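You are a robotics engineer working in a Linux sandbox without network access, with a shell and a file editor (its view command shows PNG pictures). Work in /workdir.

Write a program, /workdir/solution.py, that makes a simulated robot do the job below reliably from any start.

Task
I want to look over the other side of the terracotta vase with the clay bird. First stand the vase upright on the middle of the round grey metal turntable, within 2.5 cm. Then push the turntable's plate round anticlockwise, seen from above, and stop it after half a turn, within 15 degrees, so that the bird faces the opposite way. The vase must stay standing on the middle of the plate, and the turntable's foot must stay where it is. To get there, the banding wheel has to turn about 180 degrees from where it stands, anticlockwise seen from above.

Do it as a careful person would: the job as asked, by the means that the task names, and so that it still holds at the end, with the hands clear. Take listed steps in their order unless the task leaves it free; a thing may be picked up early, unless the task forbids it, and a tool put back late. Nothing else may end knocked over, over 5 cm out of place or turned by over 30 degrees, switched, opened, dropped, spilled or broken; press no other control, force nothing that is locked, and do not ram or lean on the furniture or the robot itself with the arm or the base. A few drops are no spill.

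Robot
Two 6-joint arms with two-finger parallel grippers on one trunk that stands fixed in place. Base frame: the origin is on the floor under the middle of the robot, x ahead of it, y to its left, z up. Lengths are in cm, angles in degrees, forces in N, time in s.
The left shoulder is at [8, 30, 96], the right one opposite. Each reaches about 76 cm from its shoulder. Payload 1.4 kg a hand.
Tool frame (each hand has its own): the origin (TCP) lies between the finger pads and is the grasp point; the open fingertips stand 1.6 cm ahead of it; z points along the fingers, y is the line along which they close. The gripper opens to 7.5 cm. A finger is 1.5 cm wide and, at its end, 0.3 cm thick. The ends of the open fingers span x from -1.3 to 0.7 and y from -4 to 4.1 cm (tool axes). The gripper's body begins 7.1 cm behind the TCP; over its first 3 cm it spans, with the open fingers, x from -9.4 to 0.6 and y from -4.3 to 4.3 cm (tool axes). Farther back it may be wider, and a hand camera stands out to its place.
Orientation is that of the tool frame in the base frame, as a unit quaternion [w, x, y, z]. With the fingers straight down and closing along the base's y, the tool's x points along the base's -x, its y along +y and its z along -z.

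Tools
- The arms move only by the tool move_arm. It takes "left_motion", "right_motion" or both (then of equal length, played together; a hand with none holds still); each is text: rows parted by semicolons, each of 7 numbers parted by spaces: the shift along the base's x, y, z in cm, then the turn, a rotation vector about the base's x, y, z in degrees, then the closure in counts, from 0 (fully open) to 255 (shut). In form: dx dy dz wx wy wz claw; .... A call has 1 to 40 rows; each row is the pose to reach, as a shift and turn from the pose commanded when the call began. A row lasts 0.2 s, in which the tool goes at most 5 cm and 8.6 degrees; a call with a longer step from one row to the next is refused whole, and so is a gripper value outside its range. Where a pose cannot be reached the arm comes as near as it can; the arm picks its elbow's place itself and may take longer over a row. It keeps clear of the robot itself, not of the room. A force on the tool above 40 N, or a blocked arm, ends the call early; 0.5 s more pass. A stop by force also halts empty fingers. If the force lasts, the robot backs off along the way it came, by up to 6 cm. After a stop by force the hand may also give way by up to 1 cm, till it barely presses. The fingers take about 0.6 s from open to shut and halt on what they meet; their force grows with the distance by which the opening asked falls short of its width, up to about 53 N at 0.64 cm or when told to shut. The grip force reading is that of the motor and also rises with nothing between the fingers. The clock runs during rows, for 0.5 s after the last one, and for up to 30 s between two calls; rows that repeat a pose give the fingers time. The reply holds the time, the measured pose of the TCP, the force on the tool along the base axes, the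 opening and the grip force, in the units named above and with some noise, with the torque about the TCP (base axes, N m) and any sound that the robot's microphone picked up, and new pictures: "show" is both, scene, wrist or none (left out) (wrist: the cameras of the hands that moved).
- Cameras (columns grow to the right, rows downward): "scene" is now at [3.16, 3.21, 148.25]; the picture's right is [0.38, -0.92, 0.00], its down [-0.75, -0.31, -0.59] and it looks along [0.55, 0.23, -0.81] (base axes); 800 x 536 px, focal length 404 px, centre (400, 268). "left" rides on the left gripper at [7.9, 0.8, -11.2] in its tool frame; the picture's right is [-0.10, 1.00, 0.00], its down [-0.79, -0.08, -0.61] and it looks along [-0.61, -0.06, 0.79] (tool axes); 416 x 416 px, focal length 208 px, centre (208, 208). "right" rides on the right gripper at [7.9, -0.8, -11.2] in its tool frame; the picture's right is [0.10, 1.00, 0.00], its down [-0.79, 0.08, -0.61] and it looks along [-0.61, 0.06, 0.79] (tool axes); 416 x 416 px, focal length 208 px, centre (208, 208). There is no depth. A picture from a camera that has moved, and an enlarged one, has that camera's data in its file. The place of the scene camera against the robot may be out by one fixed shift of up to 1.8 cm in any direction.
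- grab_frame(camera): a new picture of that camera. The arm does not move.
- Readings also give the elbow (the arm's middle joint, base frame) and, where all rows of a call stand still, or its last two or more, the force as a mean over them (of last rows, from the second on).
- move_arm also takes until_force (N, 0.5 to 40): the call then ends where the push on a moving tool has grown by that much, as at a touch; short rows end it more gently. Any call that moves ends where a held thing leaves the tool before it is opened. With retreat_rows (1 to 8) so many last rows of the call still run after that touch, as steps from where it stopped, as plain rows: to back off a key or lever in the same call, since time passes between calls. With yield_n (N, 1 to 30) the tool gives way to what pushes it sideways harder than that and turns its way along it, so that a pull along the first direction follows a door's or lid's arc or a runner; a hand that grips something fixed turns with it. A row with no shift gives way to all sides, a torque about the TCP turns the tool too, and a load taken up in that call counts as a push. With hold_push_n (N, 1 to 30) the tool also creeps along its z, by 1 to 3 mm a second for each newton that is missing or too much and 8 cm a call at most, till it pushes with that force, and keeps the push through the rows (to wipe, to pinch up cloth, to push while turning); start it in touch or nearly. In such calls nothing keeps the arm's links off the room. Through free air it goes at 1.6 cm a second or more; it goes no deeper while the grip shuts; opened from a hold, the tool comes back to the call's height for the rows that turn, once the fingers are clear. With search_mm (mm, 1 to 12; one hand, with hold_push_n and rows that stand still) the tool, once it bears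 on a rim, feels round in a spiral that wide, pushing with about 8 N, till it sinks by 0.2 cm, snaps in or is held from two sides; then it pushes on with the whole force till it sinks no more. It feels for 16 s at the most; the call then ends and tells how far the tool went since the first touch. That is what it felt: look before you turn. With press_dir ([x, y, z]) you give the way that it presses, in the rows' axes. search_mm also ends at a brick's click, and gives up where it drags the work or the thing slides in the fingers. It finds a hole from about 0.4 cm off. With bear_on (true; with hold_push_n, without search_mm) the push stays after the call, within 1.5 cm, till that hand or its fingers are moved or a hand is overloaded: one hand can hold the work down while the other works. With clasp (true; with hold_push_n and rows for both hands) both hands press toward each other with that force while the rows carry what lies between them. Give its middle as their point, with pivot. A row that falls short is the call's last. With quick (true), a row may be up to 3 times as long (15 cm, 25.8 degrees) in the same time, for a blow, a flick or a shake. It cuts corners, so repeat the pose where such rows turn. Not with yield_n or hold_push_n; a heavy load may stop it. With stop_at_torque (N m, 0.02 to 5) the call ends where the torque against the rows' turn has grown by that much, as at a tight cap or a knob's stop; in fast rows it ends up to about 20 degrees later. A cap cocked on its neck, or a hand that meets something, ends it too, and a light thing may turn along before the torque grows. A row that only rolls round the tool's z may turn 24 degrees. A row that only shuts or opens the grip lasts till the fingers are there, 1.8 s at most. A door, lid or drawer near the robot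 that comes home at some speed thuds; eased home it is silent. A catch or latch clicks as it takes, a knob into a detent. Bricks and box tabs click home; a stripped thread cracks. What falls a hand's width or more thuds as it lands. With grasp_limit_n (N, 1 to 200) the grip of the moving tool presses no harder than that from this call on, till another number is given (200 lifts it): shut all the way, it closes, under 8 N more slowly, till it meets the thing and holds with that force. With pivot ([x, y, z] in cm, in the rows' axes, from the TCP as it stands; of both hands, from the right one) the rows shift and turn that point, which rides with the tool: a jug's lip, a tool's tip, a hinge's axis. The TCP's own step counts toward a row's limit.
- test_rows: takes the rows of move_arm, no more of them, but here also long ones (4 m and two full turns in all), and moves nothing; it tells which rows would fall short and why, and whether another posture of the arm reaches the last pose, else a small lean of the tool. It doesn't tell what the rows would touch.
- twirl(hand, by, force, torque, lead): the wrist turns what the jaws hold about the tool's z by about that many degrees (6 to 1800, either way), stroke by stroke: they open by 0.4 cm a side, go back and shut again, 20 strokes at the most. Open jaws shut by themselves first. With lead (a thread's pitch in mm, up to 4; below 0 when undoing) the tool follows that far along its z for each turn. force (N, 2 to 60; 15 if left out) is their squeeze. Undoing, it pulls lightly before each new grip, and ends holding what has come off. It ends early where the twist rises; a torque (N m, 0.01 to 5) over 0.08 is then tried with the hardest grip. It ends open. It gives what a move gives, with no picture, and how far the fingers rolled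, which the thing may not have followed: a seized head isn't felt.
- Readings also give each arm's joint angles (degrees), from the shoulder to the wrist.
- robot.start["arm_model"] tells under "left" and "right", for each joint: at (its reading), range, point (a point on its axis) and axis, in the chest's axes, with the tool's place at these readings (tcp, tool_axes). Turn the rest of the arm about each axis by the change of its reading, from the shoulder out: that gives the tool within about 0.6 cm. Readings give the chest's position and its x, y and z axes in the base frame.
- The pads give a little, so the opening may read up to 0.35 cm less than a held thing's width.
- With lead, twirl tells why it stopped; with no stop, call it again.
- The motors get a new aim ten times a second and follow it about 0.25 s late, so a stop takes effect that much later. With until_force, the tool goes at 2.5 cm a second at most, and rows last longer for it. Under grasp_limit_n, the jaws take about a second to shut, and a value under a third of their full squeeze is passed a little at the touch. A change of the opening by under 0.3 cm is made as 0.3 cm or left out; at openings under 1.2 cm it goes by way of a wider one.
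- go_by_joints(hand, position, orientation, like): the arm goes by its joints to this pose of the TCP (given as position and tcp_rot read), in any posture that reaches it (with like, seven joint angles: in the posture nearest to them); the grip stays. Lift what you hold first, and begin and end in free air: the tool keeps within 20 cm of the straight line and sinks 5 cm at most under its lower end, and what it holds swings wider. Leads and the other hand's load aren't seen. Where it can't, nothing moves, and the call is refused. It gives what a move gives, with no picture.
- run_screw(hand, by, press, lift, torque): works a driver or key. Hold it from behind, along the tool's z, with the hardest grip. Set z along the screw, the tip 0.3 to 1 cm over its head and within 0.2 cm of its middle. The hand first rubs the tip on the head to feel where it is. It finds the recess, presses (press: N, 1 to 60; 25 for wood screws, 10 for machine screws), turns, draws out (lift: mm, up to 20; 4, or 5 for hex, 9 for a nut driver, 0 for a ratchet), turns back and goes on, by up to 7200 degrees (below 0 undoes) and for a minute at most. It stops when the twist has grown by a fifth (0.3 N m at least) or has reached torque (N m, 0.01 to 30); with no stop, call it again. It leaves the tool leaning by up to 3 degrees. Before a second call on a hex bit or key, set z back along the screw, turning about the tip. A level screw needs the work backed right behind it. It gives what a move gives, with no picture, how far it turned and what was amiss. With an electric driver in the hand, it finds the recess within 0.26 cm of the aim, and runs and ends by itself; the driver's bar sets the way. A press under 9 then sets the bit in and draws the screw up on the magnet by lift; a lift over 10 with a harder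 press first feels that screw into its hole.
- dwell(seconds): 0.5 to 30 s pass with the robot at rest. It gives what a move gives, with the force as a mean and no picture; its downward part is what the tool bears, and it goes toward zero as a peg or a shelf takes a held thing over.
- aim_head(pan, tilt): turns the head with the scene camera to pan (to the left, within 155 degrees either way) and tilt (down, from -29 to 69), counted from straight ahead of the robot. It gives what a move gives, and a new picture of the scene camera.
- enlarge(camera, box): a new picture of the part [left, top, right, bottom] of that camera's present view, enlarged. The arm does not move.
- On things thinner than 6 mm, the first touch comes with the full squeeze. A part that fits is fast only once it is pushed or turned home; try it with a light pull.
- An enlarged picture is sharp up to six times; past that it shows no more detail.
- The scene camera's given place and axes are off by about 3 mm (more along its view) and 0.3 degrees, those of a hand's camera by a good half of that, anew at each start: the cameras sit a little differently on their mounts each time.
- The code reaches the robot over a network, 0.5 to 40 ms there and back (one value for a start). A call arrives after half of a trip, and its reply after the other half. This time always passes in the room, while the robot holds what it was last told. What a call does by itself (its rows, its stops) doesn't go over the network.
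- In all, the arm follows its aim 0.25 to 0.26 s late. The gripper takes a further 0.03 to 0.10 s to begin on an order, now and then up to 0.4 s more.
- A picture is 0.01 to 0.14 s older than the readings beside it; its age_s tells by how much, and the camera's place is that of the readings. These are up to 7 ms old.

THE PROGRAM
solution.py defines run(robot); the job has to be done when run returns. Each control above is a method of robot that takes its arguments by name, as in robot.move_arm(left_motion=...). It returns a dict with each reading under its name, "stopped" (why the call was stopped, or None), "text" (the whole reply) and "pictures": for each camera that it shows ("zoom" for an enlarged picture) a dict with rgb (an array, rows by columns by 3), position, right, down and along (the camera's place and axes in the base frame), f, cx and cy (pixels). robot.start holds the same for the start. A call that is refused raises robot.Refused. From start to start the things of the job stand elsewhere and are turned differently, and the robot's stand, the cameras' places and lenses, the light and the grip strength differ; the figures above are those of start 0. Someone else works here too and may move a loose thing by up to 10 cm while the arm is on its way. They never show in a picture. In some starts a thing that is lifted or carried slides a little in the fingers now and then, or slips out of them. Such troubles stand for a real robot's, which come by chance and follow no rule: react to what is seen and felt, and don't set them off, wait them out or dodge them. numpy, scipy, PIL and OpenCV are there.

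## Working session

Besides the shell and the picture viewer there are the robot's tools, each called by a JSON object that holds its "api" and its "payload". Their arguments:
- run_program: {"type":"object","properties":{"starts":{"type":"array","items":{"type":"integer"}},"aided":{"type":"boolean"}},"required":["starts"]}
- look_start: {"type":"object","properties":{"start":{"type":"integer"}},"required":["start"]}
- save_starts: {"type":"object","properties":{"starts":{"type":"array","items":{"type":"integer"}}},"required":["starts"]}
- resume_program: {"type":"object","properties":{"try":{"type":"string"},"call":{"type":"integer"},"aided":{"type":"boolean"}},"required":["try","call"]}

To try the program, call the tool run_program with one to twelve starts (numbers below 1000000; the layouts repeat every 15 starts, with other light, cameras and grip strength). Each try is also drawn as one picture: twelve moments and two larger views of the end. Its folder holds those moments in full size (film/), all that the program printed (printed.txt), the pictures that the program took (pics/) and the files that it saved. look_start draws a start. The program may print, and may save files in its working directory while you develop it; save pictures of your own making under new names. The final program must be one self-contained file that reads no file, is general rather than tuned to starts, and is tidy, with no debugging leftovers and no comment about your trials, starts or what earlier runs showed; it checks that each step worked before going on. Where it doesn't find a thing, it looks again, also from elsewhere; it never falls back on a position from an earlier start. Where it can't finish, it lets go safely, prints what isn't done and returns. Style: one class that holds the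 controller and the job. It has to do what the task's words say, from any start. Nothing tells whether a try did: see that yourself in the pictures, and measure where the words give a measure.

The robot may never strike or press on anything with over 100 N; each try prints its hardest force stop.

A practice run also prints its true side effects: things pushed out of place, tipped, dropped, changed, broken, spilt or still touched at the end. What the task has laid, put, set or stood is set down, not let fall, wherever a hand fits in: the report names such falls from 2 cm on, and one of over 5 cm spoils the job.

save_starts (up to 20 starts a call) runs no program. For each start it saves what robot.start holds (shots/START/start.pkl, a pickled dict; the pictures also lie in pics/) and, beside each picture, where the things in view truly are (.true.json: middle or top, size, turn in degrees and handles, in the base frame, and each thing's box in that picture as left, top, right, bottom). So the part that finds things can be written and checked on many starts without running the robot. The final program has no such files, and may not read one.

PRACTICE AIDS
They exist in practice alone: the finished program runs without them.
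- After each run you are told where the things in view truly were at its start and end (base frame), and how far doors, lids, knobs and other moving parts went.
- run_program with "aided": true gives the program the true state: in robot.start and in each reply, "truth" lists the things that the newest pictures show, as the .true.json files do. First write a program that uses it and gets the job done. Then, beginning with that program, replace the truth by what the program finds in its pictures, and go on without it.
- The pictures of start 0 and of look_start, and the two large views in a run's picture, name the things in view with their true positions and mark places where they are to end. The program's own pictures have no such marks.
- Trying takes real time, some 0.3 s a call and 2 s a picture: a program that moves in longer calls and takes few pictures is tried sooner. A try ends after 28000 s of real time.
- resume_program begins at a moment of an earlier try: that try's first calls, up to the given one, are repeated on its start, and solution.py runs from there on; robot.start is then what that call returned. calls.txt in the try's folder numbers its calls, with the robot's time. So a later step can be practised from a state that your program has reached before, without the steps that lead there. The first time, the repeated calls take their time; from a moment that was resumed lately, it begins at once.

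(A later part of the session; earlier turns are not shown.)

View /tmp/m0.png

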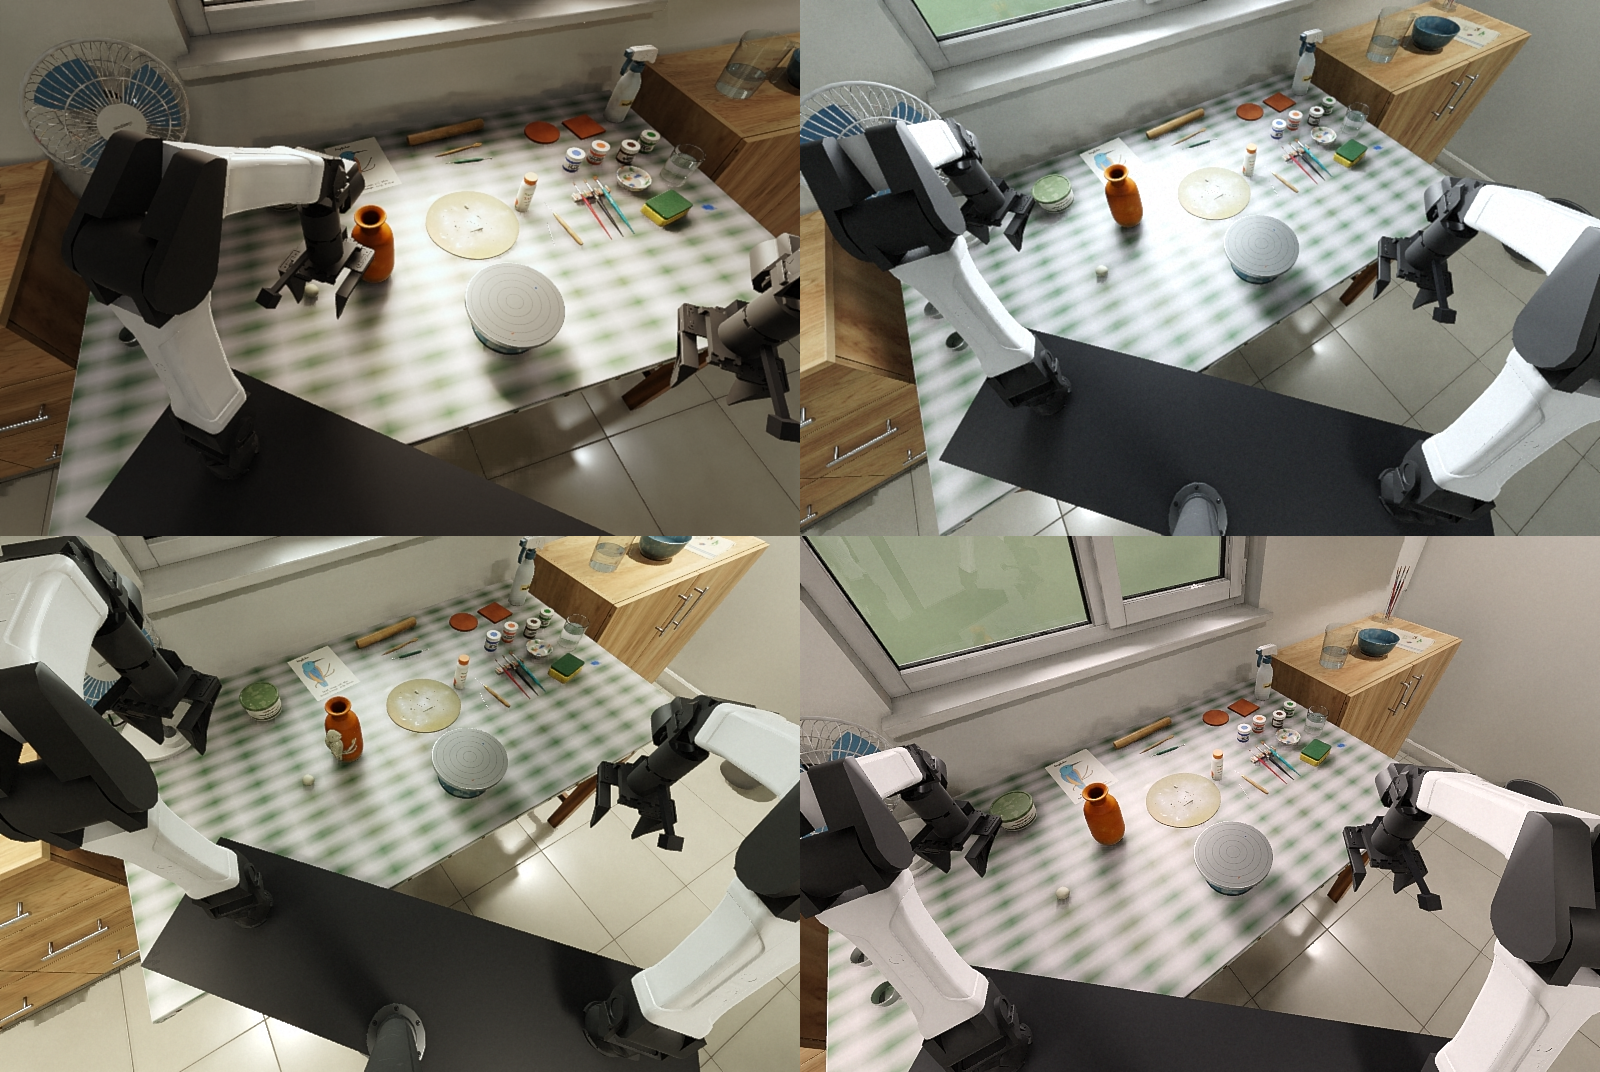

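View /tmp/m1.png

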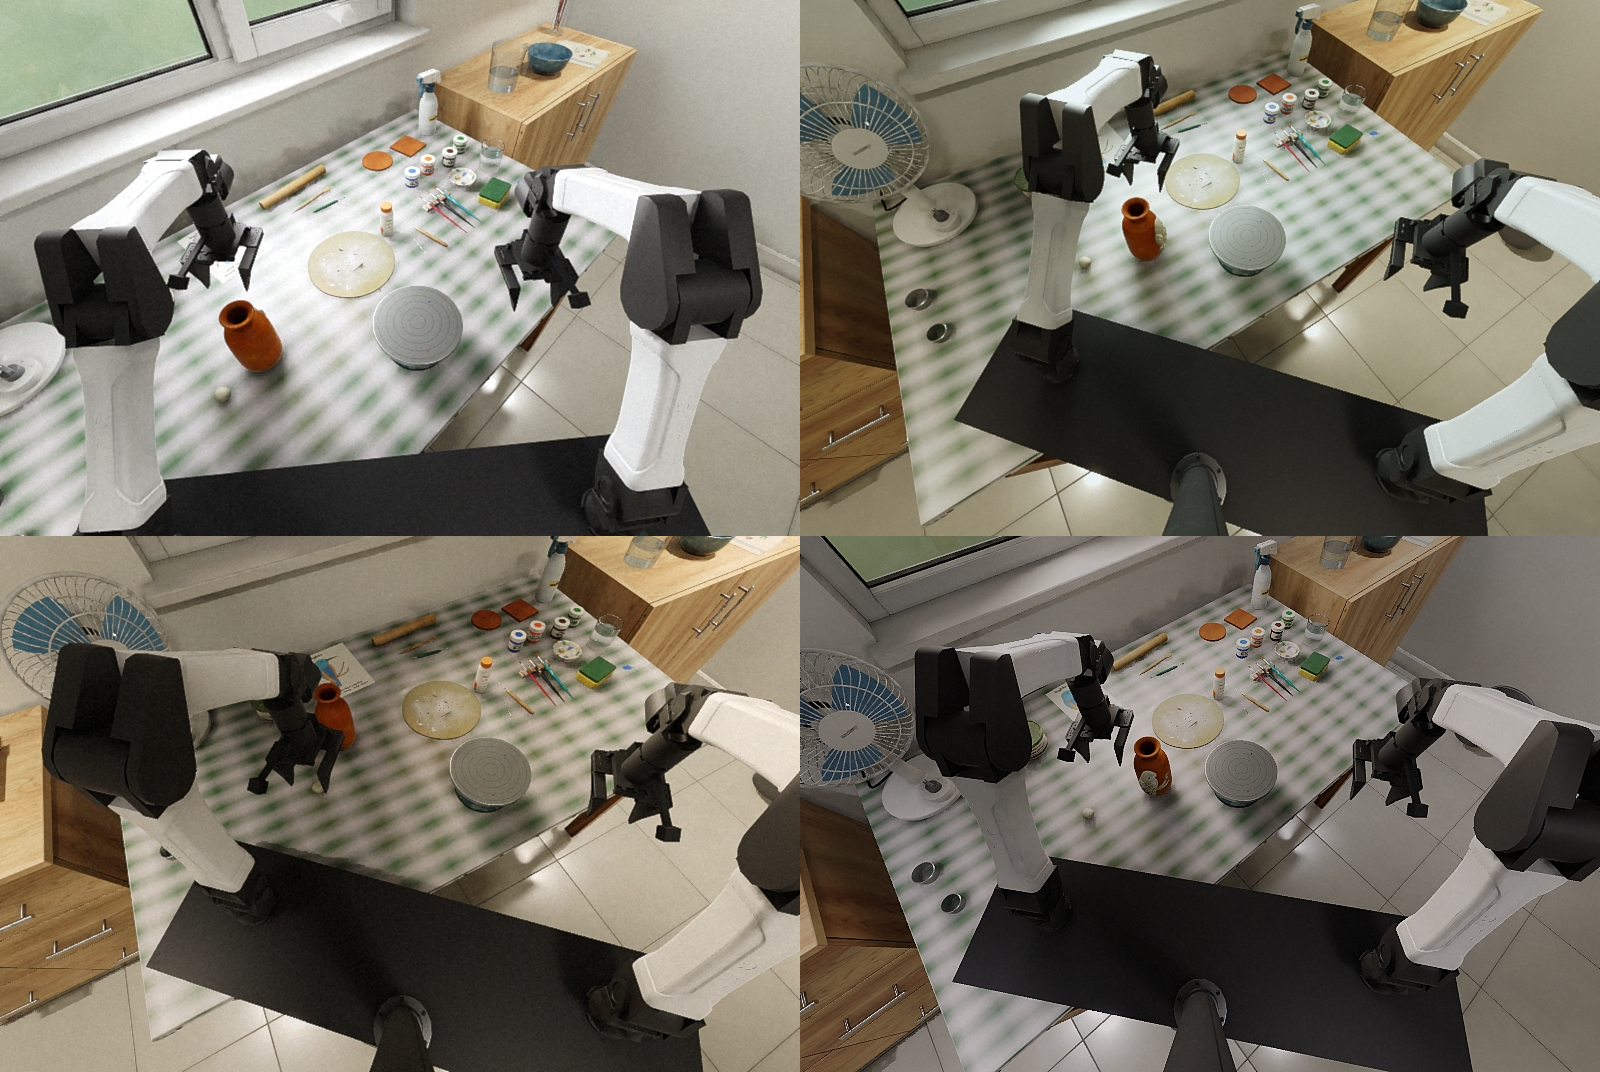

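View /tmp/m2.png

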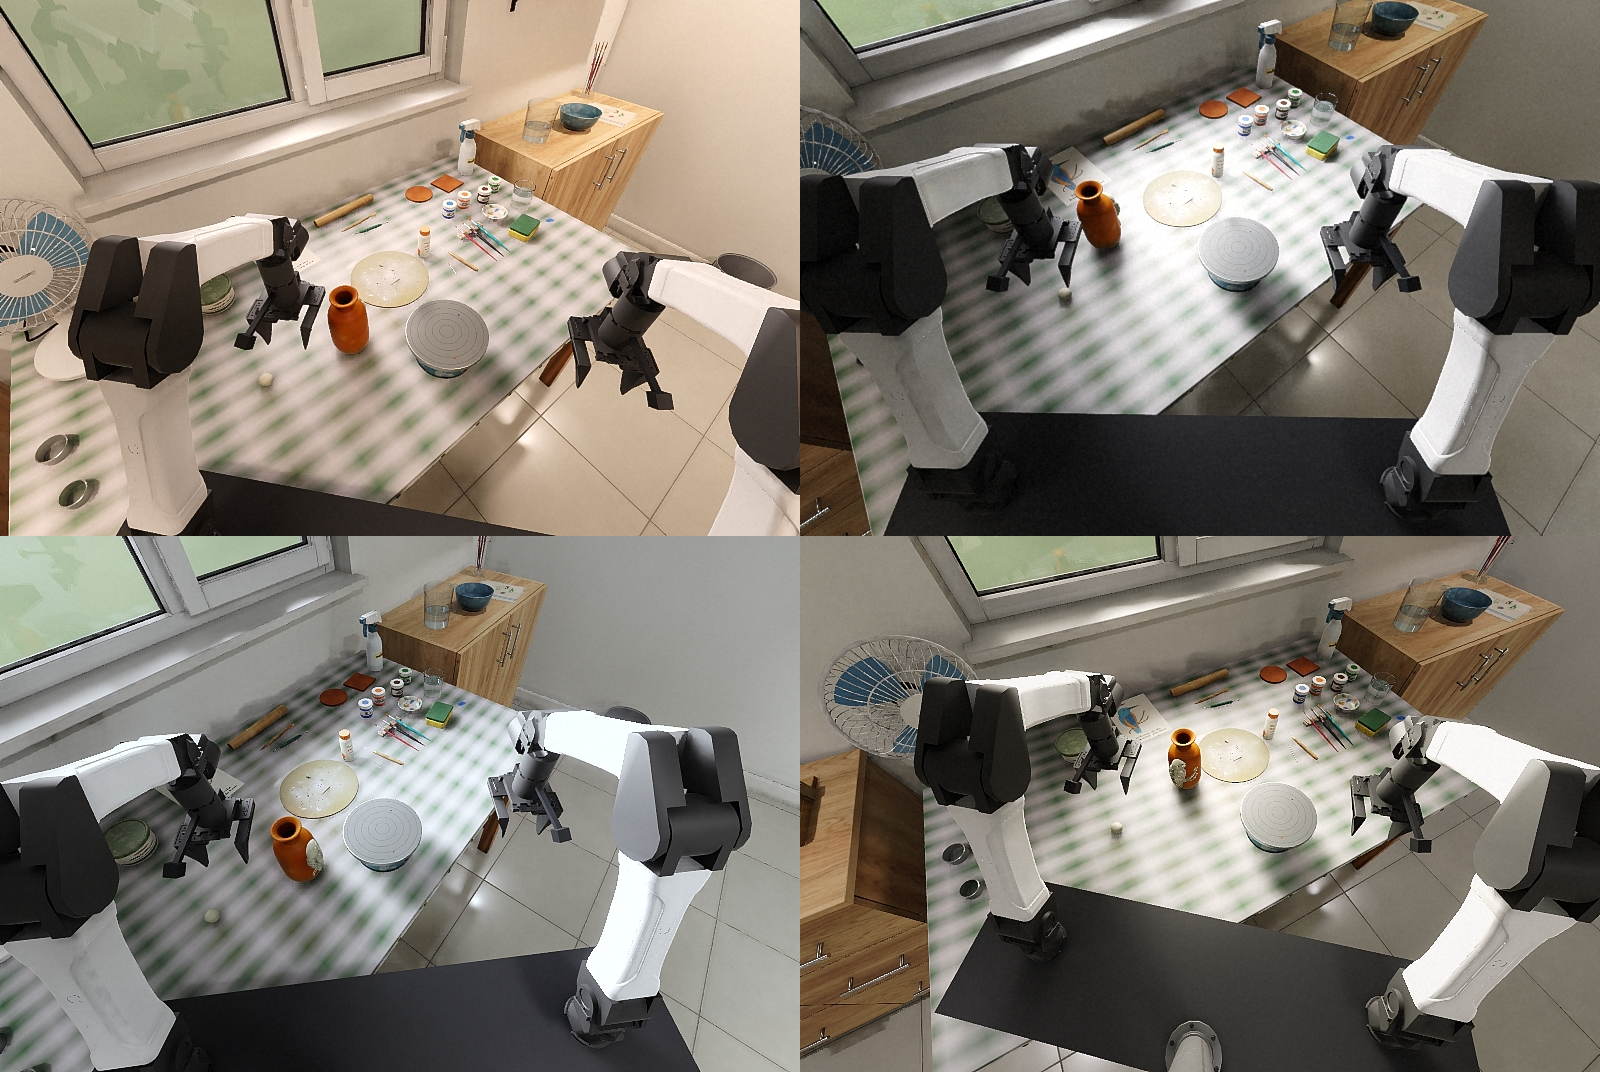

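View /tmp/m3.png

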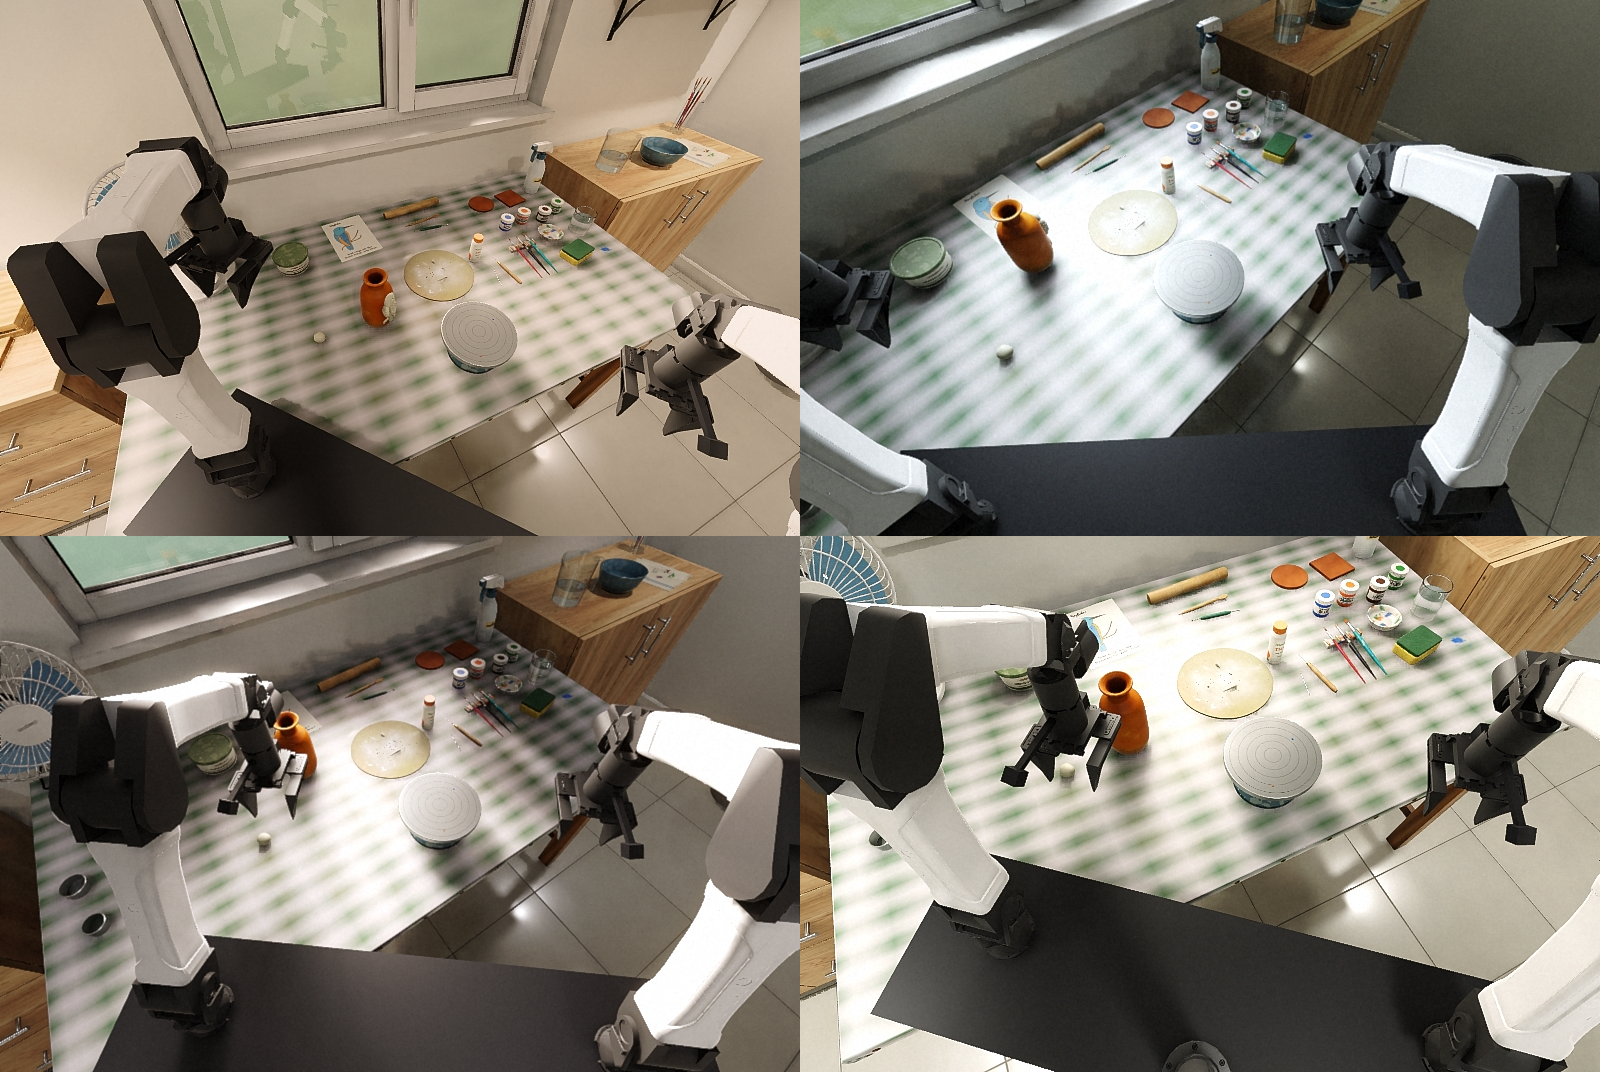

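```bash
cd /workdir; cat > solution.py <<'E'
import numpy as np, pickle
def run(robot):
    T={t['name']:t for t in robot.start['truth']} if isinstance(robot.start['truth'],list) else robot.start['truth']
    print(robot.start['truth'])
    p=robot.start['pictures']['scene']
    def proj(X):
        d=np.array(X)-p['position']; z=d@p['along']
        return p['cx']+p['f']*(d@p['right'])/z, p['cy']+p['f']*(d@p['down'])/z
    out=[]
    for n,h in (('bird vase',48),('banding wheel',62),('banding wheel',30)):
        u,v=proj(T[n]['centre'])
        r=robot.enlarge(camera='scene',box=[int(u-h),int(v-h),int(u+h),int(v+h)])
        print(r['text']); print({k:(v if k!='rgb' else v.shape) for k,v in r['pictures']['zoom'].items()})
        print(r.keys())
    u,v=proj(T['banding wheel']['centre'])
    r=robot.enlarge(camera='scene',box=[int(u-90),int(v-60),int(u+90),int(v+60)])
    print({k:(v if k!='rgb' else v.shape) for k,v in r['pictures']['zoom'].items()})
    r=robot.enlarge(camera='left',box=[100,100,300,300])
    print({k:(v if k!='rgb' else v.shape) for k,v in r['pictures']['zoom'].items()})
    r=robot.test_rows(left_motion='0 0 20 0 0 0 0; 20 -30 20 0 0 0 0; 40 -30 30 0 0 0 0')
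    print(r)
    r=robot.aim_head(pan=5,tilt=55)
    print(r['text'])
    print(dir(robot))
E
```

```text
(no output)
```

{"api": "run_program", "payload": {"starts": [7,0], "aided": true}}

```text
start 7: the program ran to its end; ended at 1 s after 7 calls; force stops 0; side effects: none; picture: runs/002_start7/film.png
truly, at the start (base frame, cm): bird vase middle [41.9, 19.8, 83.8], turned -48.0 degrees; banding wheel plate top [45.9, -1.8, 83.4], turned -41.0 degrees; banding wheel middle [45.9, -1.8, 82.7], turned to -0.0 degrees (shut 0.0, open 360.0); clay ball middle [30.7, 34.9, 76.3]; clay tub lid middle [49.1, 58.7, 80.3], turned -31.0 degrees; banding wheel stand middle [45.9, -1.8, 78.0], turned -41.0 degrees; clay tub middle [49.1, 58.7, 77.7], turned -31.0 degrees; round rolling board middle [66.3, 15.6, 75.4], turned -41.0 degrees; kingfisher sketch middle [69.3, 49.9, 75.2], its own corners [[57.2, 45.7, 75.2], [69.2, 37.1, 75.2], [81.4, 54.2, 75.2], [69.4, 62.8, 75.2]], 100% lying open; right table drawer middle [70.0, -19.9, 66.7], slid to 0.0 (shut 0.0, open 25.0); talc bottle cap middle [77.4, 7.8, 84.5], turned -41.0 degrees; talc bottle middle [77.4, 7.8, 80.0], turned -41.0 degrees
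truly, at the end (base frame, cm): bird vase middle [41.9, 19.8, 83.8], turned -48.0 degrees; banding wheel plate top [45.9, -1.8, 83.4], turned -41.0 degrees; banding wheel middle [45.9, -1.8, 82.7], turned to -0.0 degrees (shut 0.0, open 360.0); clay ball middle [30.7, 34.9, 76.3]; clay tub lid middle [49.1, 58.7, 80.3], turned -31.0 degrees; banding wheel stand middle [45.9, -1.8, 78.0], turned -41.0 degrees; clay tub middle [49.1, 58.7, 77.7], turned -31.0 degrees; round rolling board middle [66.3, 15.6, 75.4], turned -41.0 degrees; small clay lump middle [69.9, 19.0, 76.0]; kingfisher sketch middle [69.3, 49.9, 75.2], its own corners [[57.2, 45.7, 75.2], [69.2, 37.1, 75.2], [81.4, 54.2, 75.2], [69.4, 62.8, 75.2]], 100% lying open; right table drawer middle [70.0, -19.9, 66.7], slid to 0.0 (shut 0.0, open 25.0); talc bottle cap middle [77.4, 7.8, 84.5], turned -41.0 degrees; talc bottle middle [77.4, 7.8, 80.0], turned -41.0 degrees
truly, parts that move: banding wheel turns from 0 (shut) to 360 (open) degrees: -0 at the start, -0 to -0 on the way, -0 at the end; right table drawer slides from 0 (shut) to 250 (open) mm: 0 at the start, 0 to 0 on the way, 0 at the end
: [45.9, -1.8, 78.0], 'size': [13.6, 13.6, 5.8], 'yaw': -41.0, 'tilt': 0, 'foot_top_z': [75.1, 80.9]}, {'name': 'clay tub', 'centre': [49.1, 58.7, 77.7], 'size': [10.2, 10.2, 5.2], 'yaw': -31.0, 'tilt': 0, 'foot_top_z': [75.1, 80.4]}, {'name': 'round rolling board', 'centre': [66.3, 15.6, 75.4], 'size': [21.9, 21.5, 0.5], 'yaw': -41.0, 'tilt': 0, 'foot_top_z': [75.1, 75.6]}, {'name': 'small clay lump', 'centre': [69.9, 19.0, 76.0], 'corners': [[70.4, 19.3, 75.8], [69.8, 19.5, 75.9], [69.5, 18.5, 75.9], [69.7, 18.3, 75.9]], 'top_z': 76.4}, {'name': 'kingfisher sketch', 'centre': [69.3, 49.9, 75.2], 'corners':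 [[81.4, 54.2, 75.2], [69.4, 62.8, 75.2], [57.2, 45.7, 75.2], [69.2, 37.1, 75.2]], 'top_z': 75.2, 'own_corners': [[57.2, 45.7, 75.2], [69.2, 37.1, 75.2], [81.4, 54.2, 75.2], [69.4, 62.8, 75.2]], 'lies_open': 1.0}, {'name': 'right table drawer', 'centre': [70.0, -19.9, 66.7], 'handles': [[59.1, -32.6, 67.8]], 'moves': 'slides', 'axis': [-0.65, -0.76, 0.0], 'now': 0.0, 'shut_open': [0.0, 25.0]}, {'name': 'talc bottle cap', 'centre': [77.4, 7.8, 84.5], 'size': [3.0, 3.0, 1.4], 'yaw': -41.0, 'tilt': 0, 'foot_top_z': [83.8, 85.2]}, {'name': 'talc bottle', 'centre': [77.4, 7.8, 80.0], 'size': [3.5, 3.5, 9.7], 'yaw': -41.0, 'tilt': 0, 'foot_top_z': [75.1, 84.8]}], 'pictures': {}}
clock: 1.3
left_position: [39.87, 30.31, 88.59]
left_tcp_rot: [0.004, -0.001, 1.0, 0.003]
left_contact_force: [0.3, -0.5, -0.4]
left_moment: [0.0, -0.02, -0.01]
left_finger_gap: 7.5
left_grip_force: 0.0
left_joint angles: [-0.3, 26.6, 0.0, 93.1, 59.8, 90.4, -0.3]
left_elbow: [19.81, 30.09, 119.6]
right_position: [39.69, -30.33, 88.47]
right_tcp_rot: [0.001, 0.0, 1.0, -0.004]
right_contact_force: [1.5, 0.1, -0.2]
right_moment: [0.0, 0.0, -0.02]
right_finger_gap: 7.5
right_grip_force: 0.1
right_joint angles: [-0.3, 26.7, 0.0, 93.4, 59.8, 90.4, -0.3]
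right_elbow: [19.9, -30.09, 119.6]
chest position: [0.01, -0.01, 96.01]
chest axes: [[1.0, 0.0, 0.0], [0.0, 1.0, 0.0], [0.0, 0.0, 1.0]]
head pan, tilt: [5.1, 55.0]
['Refused', '__class__', '__copy__', '__deepcopy__', '__delattr__', '__dict__', '__dir__', '__doc__', '__eq__', '__firstlineno__', '__format__', '__ge__', '__getattr__', '__getattribute__', '__getstate__', '__gt__', '__hash__', '__init__', '__init_subclass__', '__le__', '__lt__', '__module__', '__ne__', '__new__', '__reduce__', '__reduce_ex__', '__repr__', '__setattr__', '__sizeof__', '__static_attributes__', '__str__', '__subclasshook__', '__weakref__', '_answer', '_n', 'start']

start 0: the program ran to its end; ended at 1 s after 7 calls; force stops 0; side effects: none; picture: runs/002_start0/film.png
truly, at the start (base frame, cm): bird vase middle [49.1, 28.3, 84.9], turned 146.0 degrees; banding wheel plate top [46.8, -1.1, 84.4], turned -51.0 degrees; banding wheel middle [46.8, -1.1, 83.8], turned to -0.0 degrees (shut 0.0, open 360.0); clay ball middle [38.2, 37.7, 77.4]; banding wheel stand middle [46.8, -1.1, 79.1], turned -51.0 degrees; right table drawer middle [67.3, -23.1, 67.8], slid to 0.0 (shut 0.0, open 25.0); small round clay cutter middle [16.4, 64.4, 77.2], turned -51.0 degrees; clay tub lid middle [60.5, 57.9, 81.3], turned -41.0 degrees; clay tub middle [60.5, 57.9, 78.8], turned -41.0 degrees; rolled clay beak middle [68.1, 10.6, 76.9]; needle tool middle [78.1, -7.1, 76.7], turned 45.0 degrees; round rolling board middle [69.9, 12.5, 76.4], turned -51.0 degrees
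truly, at the end (base frame, cm): bird vase middle [49.1, 28.3, 84.9], turned 146.0 degrees; banding wheel plate top [46.8, -1.1, 84.4], turned -51.0 degrees; banding wheel middle [46.8, -1.1, 83.8], turned to -0.0 degrees (shut 0.0, open 360.0); clay ball middle [38.2, 37.7, 77.4]; banding wheel stand middle [46.8, -1.1, 79.1], turned -51.0 degrees; right table drawer middle [67.3, -23.1, 67.8], slid to 0.0 (shut 0.0, open 25.0); small round clay cutter middle [16.4, 64.4, 77.2], turned -51.0 degrees; clay tub lid middle [60.5, 57.9, 81.3], turned -41.0 degrees; clay tub middle [60.5, 57.9, 78.8], turned -41.0 degrees; rolled clay beak middle [68.1, 10.6, 76.9]; needle tool middle [78.1, -7.1, 76.7], turned 45.0 degrees; round rolling board middle [69.9, 12.5, 76.4], turned -51.0 degrees
truly, parts that move: banding wheel turns from 0 (shut) to 360 (open) degrees: -0 at the start, -0 to -0 on the way, -0 at the end; right table drawer slides from 0 (shut) to 250 (open) mm: 0 at the start, 0 to 0 on the way, 0 at the end
': [[39.6, 38.0, 77.1], [37.5, 39.0, 77.4], [36.8, 37.4, 77.1], [38.8, 36.3, 77.1]], 'top_z': 78.6}, {'name': 'banding wheel stand', 'centre': [46.8, -1.1, 79.1], 'size': [13.6, 13.6, 5.8], 'yaw': -51.0, 'tilt': 0, 'foot_top_z': [76.2, 82.0]}, {'name': 'right table drawer', 'centre': [67.3, -23.1, 67.8], 'handles': [[54.4, -33.7, 68.9]], 'moves': 'slides', 'axis': [-0.77, -0.63, 0.0], 'now': 0.0, 'shut_open': [0.0, 25.0]}, {'name': 'small round clay cutter', 'centre': [16.4, 64.4, 77.2], 'size': [4.0, 3.9, 2.0], 'yaw': -51.0, 'tilt': 0, 'foot_top_z': [76.2, 78.2]}, {'name': 'clay tub lid', 'centre': [60.5, 57.9, 81.3], 'size': [11.0, 11.0, 1.0], 'yaw': -41.0, 'tilt': 0, 'foot_top_z': [80.8, 81.8]}, {'name': 'clay tub', 'centre': [60.5, 57.9, 78.8],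 'size': [10.2, 10.2, 5.2], 'yaw': -41.0, 'tilt': 0, 'foot_top_z': [76.2, 81.4]}, {'name': 'rolled clay beak', 'centre': [68.1, 10.6, 76.9], 'corners': [[69.1, 9.9, 76.8], [66.9, 12.2, 76.8], [66.7, 12.0, 76.8], [68.8, 9.6, 76.8]], 'top_z': 77.2}, {'name': 'needle tool', 'centre': [78.1, -7.1, 76.7], 'size': [14.8, 1.1, 1.1], 'yaw': 45.0, 'tilt': 0, 'foot_top_z': [76.1, 77.3]}, {'name': 'round rolling board', 'centre': [69.9, 12.5, 76.4], 'size': [21.9, 21.5, 0.5], 'yaw': -51.0, 'tilt': 0, 'foot_top_z': [76.2, 76.7]}], 'pictures': {}}
clock: 1.4
left_position: [30.83, 29.93, 88.44]
left_tcp_rot: [0.005, 0.006, 1.0, 0.003]
left_contact_force: [0.6, -0.1, -0.3]
left_moment: [-0.03, -0.01, 0.0]
left_finger_gap: 7.5
left_grip_force: 0.0
left_joint angles: [0.4, 8.0, 0.0, 118.2, 53.2, 90.3, -0.3]
left_elbow: [11.71, 30.0, 122.1]
right_position: [39.68, -30.37, 88.43]
right_tcp_rot: [0.0, 0.002, 1.0, -0.004]
right_contact_force: [0.3, 0.2, 0.8]
right_moment: [0.02, 0.01, 0.01]
right_finger_gap: 7.5
right_grip_force: 0.0
right_joint angles: [-0.4, 26.8, 0.0, 93.4, 59.9, 90.5, -0.2]
right_elbow: [19.89, -30.09, 119.59]
chest position: [-0.01, 0.0, 96.01]
chest axes: [[1.0, 0.0, 0.0], [0.0, 1.0, 0.0], [0.0, 0.0, 1.0]]
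head pan, tilt: [5.1, 55.1]
['Refused', '__class__', '__copy__', '__deepcopy__', '__delattr__', '__dict__', '__dir__', '__doc__', '__eq__', '__firstlineno__', '__format__', '__ge__', '__getattr__', '__getattribute__', '__getstate__', '__gt__', '__hash__', '__init__', '__init_subclass__', '__le__', '__lt__', '__module__', '__ne__', '__new__', '__reduce__', '__reduce_ex__', '__repr__', '__setattr__', '__sizeof__', '__static_attributes__', '__str__', '__subclasshook__', '__weakref__', '_answer', '_n', 'start']
```

```bash
cd /workdir; ls -R runs/002_start7; cut -c1-700 runs/002_start7/printed.txt | head -40; cat runs/002_start7/calls.txt
```

```text
runs/002_start7:
calls.txt
film
film.png
pics
printed.txt
solution.py

runs/002_start7/film:
00_0s.png
01_0s.png
02_0s.png
03_1s.png
04_1s.png
05_1s.png
06_1s.png
07_1s.png
08_1s.png
09_1s.png
10_1s.png
11_1s.png

runs/002_start7/pics:
000_left.json
000_left.png
000_right.json
000_right.png
000_scene.json
000_scene.png
001_zoom.json
001_zoom.png
002_zoom.json
002_zoom.png
003_zoom.json
003_zoom.png
004_zoom.json
004_zoom.png
005_zoom.json
005_zoom.png
007_scene.json
007_scene.png
[{'name': 'bird vase', 'centre': [41.9, 19.8, 83.8], 'size': [9.3, 9.5, 17.4], 'yaw': -48.0, 'tilt': 0, 'foot_top_z': [75.1, 92.5]}, {'name': 'banding wheel plate', 'top': [45.9, -1.8, 83.4], 'size': [12.4, 12.4], 'yaw': -41.0}, {'name': 'banding wheel', 'centre': [45.9, -1.8, 82.7], 'handles': [[40.1, -8.7, 82.9]], 'moves': 'turns', 'axis': [0.0, 0.0, 1.0], 'pivot': [45.9, -1.8, 81.2], 'now': -0.0, 'shut_open': [0.0, 360.0]}, {'name': 'clay ball', 'centre': [30.7, 34.9, 76.3], 'corners': [[32.0, 35.5, 76.1], [29.8, 36.0, 76.4], [29.4, 34.4, 76.1], [31.5, 33.6, 76.1]], 'top_z': 77.6}, {'name': 'clay tub lid', 'centre': [49.1, 58.7, 80.3], 'size': [11.0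, 11.0, 1.0], 'yaw': -31.0, 'tilt': 0, '
5.58 times; it has an f, cx and cy of its own
{'position': array([  2.42,   1.15, 147.  ]), 'right': array([ 0.1616, -0.9869,  0.    ]), 'down': array([-0.88  , -0.1441, -0.4526]), 'along': array([ 0.4467,  0.0731, -0.8917]), 'f': 1712.4, 'cx': 673.6, 'cy': 469.0, 'age_s': 0.026, 'rgb': (536, 800, 3)}
dict_keys(['stopped', 'text', '5.58 times; it has an f, cx and cy of its own', 'truth', 'pictures'])
4.32 times; it has an f, cx and cy of its own
{'position': array([  2.42,   1.15, 147.  ]), 'right': array([ 0.1616, -0.9869,  0.    ]), 'down': array([-0.88  , -0.1441, -0.4526]), 'along': array([ 0.4467,  0.0731, -0.8917]), 'f': 1325.7, 'cx': 231.4, 'cy': 423.6, 'age_s': 0.033, 'rgb': (536, 800, 3)}
dict_keys(['stopped', 'text', '4.32 times; it has an f, cx and cy of its own', 'truth', 'pictures'])
8.93 times; it has an f, cx and cy of its own
{'position': array([  2.42,   1.15, 147.  ]), 'right': array([ 0.1616, -0.9869,  0.    ]), 'down': array([-0.88  , -0.1441, -0.4526]), 'along': array([ 0.4467,  0.0731, -0.8917]), 'f': 2739.8, 'cx': 51.6, 'cy': 589.6, 'age_s': 0.029, 'rgb': (536, 800, 3)}
dict_keys(['stopped', 'text', '8.93 times; it has an f, cx and cy of its own', 'truth', 'pictures'])
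{'position': array([  2.42,   1.15, 147.  ]), 'right': array([ 0.1616, -0.9869,  0.    ]), 'down': array([-0.88  , -0.1441, -0.4526]), 'along': array([ 0.4467,  0.0731, -0.8917]), 'f': 1363.1, 'cx': 226.7, 'cy': 428.0, 'age_s': 0.026, 'rgb': (536, 800, 3)}
{'position': array([31.9 , 30.81, 99.87]), 'right': array([0.0979, 0.9952, 0.0094]), 'down': array([ 0.7814, -0.0827,  0.6185]), 'along': array([ 0.6162, -0.0533, -0.7857]), 'f': 432.6, 'cx': 224.6, 'cy': 224.6, 'age_s': 0.033, 'rgb': (416, 416, 3)}
{'stopped': None, 'text': 'left hand would fall short: row 1, 2, 3 (row 1: joint 4 at its end (1 is at the shoulder); short by 7.5 cm and 0.0 degrees; no clear posture reaches the last pose from here)', 'left hand would fall short': 'row 1, 2, 3 (row 1: joint 4 at its end (1 is at the shoulder); short by 7.5 cm and 0.0 degrees; no clear posture reaches the last pose from here)', 'truth': [{'name': 'bird vase', 'centre': [41.9, 19.8, 83.8], 'size': [9.3, 9.5, 17.4], 'yaw': -48.0, 'tilt': 0, 'foot_top_z': [75.1, 92.5]}, {'name': 'banding wheel plate', 'top': [45.9, -1.8, 83.4], 'size': [12.4, 12.4], 'yaw': -41.0}, {'name': 'banding wheel', 'centre': [45.9, -1.8, 82.7], 'handles': [[40.1, -8.7,
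clock: 1.3
left_position: [39.87, 30.31, 88.59]
left_tcp_rot: [0.004, -0.001, 1.0, 0.003]
left_contact_force: [0.3, -0.5, -0.4]
left_moment: [0.0, -0.02, -0.01]
left_finger_gap: 7.5
left_grip_force: 0.0
left_joint angles: [-0.3, 26.6, 0.0, 93.1, 59.8, 90.4, -0.3]
left_elbow: [19.81, 30.09, 119.6]
right_position: [39.69, -30.33, 88.47]
right_tcp_rot: [0.001, 0.0, 1.0, -0.004]
right_contact_force: [1.5, 0.1, -0.2]
right_moment: [0.0, 0.0, -0.02]
right_finger_gap: 7.5
right_grip_force: 0.1
right_joint angles: [-0.3, 26.7, 0.0, 93.4, 59.8, 90.4, -0.3]
right_elbow: [19.9, -30.09, 119.6]
chest position: [0.01, -0.01, 96.01]
chest axes: [[1.0, 0.0, 0.0], [0.0, 1.0, 0.0], [0.0, 0.0, 1.0]]
head pan, tilt: [5.1, 55.0]
['Refused', '__class__', '__copy__', '__deepcopy__', '__delattr__', '__dict__', '__dir__', '__doc__', '__eq__', '__firstlineno__', '__format__', '__ge__', '__getattr__', '__getattribute__', '__getstate__', '__gt__', '__hash__', '__init__', '__init_subclass__', '__le__', '__lt__', '__module__', '__ne__', '__new__', '__reduce__', '__reduce_ex__', '__repr__', '__setattr__', '__sizeof__', '__static_attributes__', '__str__', '__subclasshook__', '__weakref__', '_answer', '_n', 'start']
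1 0.0 s enlarge
2 0.1 s enlarge
3 0.1 s enlarge
4 0.1 s enlarge
5 0.1 s enlarge
6 0.2 s test_rows
7 1.3 s aim_head
```

```bash
cd /workdir; mkdir -p dev; cat > dev/mont.py <<'E'
import sys
from PIL import Image, ImageDraw
# usage: mont.py out cols scale files...
out,cols,sc=sys.argv[1],int(sys.argv[2]),float(sys.argv[3])
ims=[Image.open(f).convert('RGB') for f in sys.argv[4:]]
w=int(max(i.width for i in ims)*sc);h=int(max(i.height for i in ims)*sc)
M=Image.new('RGB',(w*cols,h*((len(ims)+cols-1)//cols)))
for k,(i,f) in enumerate(zip(ims,sys.argv[4:])):
    s=min(w/i.width,h/i.height)
    i=i.resize((int(i.width*s),int(i.height*s)),Image.LANCZOS)
    ImageDraw.Draw(i).text((2,2),f[-36:],fill=(255,0,255))
    M.paste(i,((k%cols)*w,(k//cols)*h))
M.save(out)
E
python3 dev/mont.py /tmp/m.png 2 1 runs/002_start7/pics/00[12]_zoom.png runs/002_start0/pics/00[12]_zoom.png
```

```text
(no output)
```

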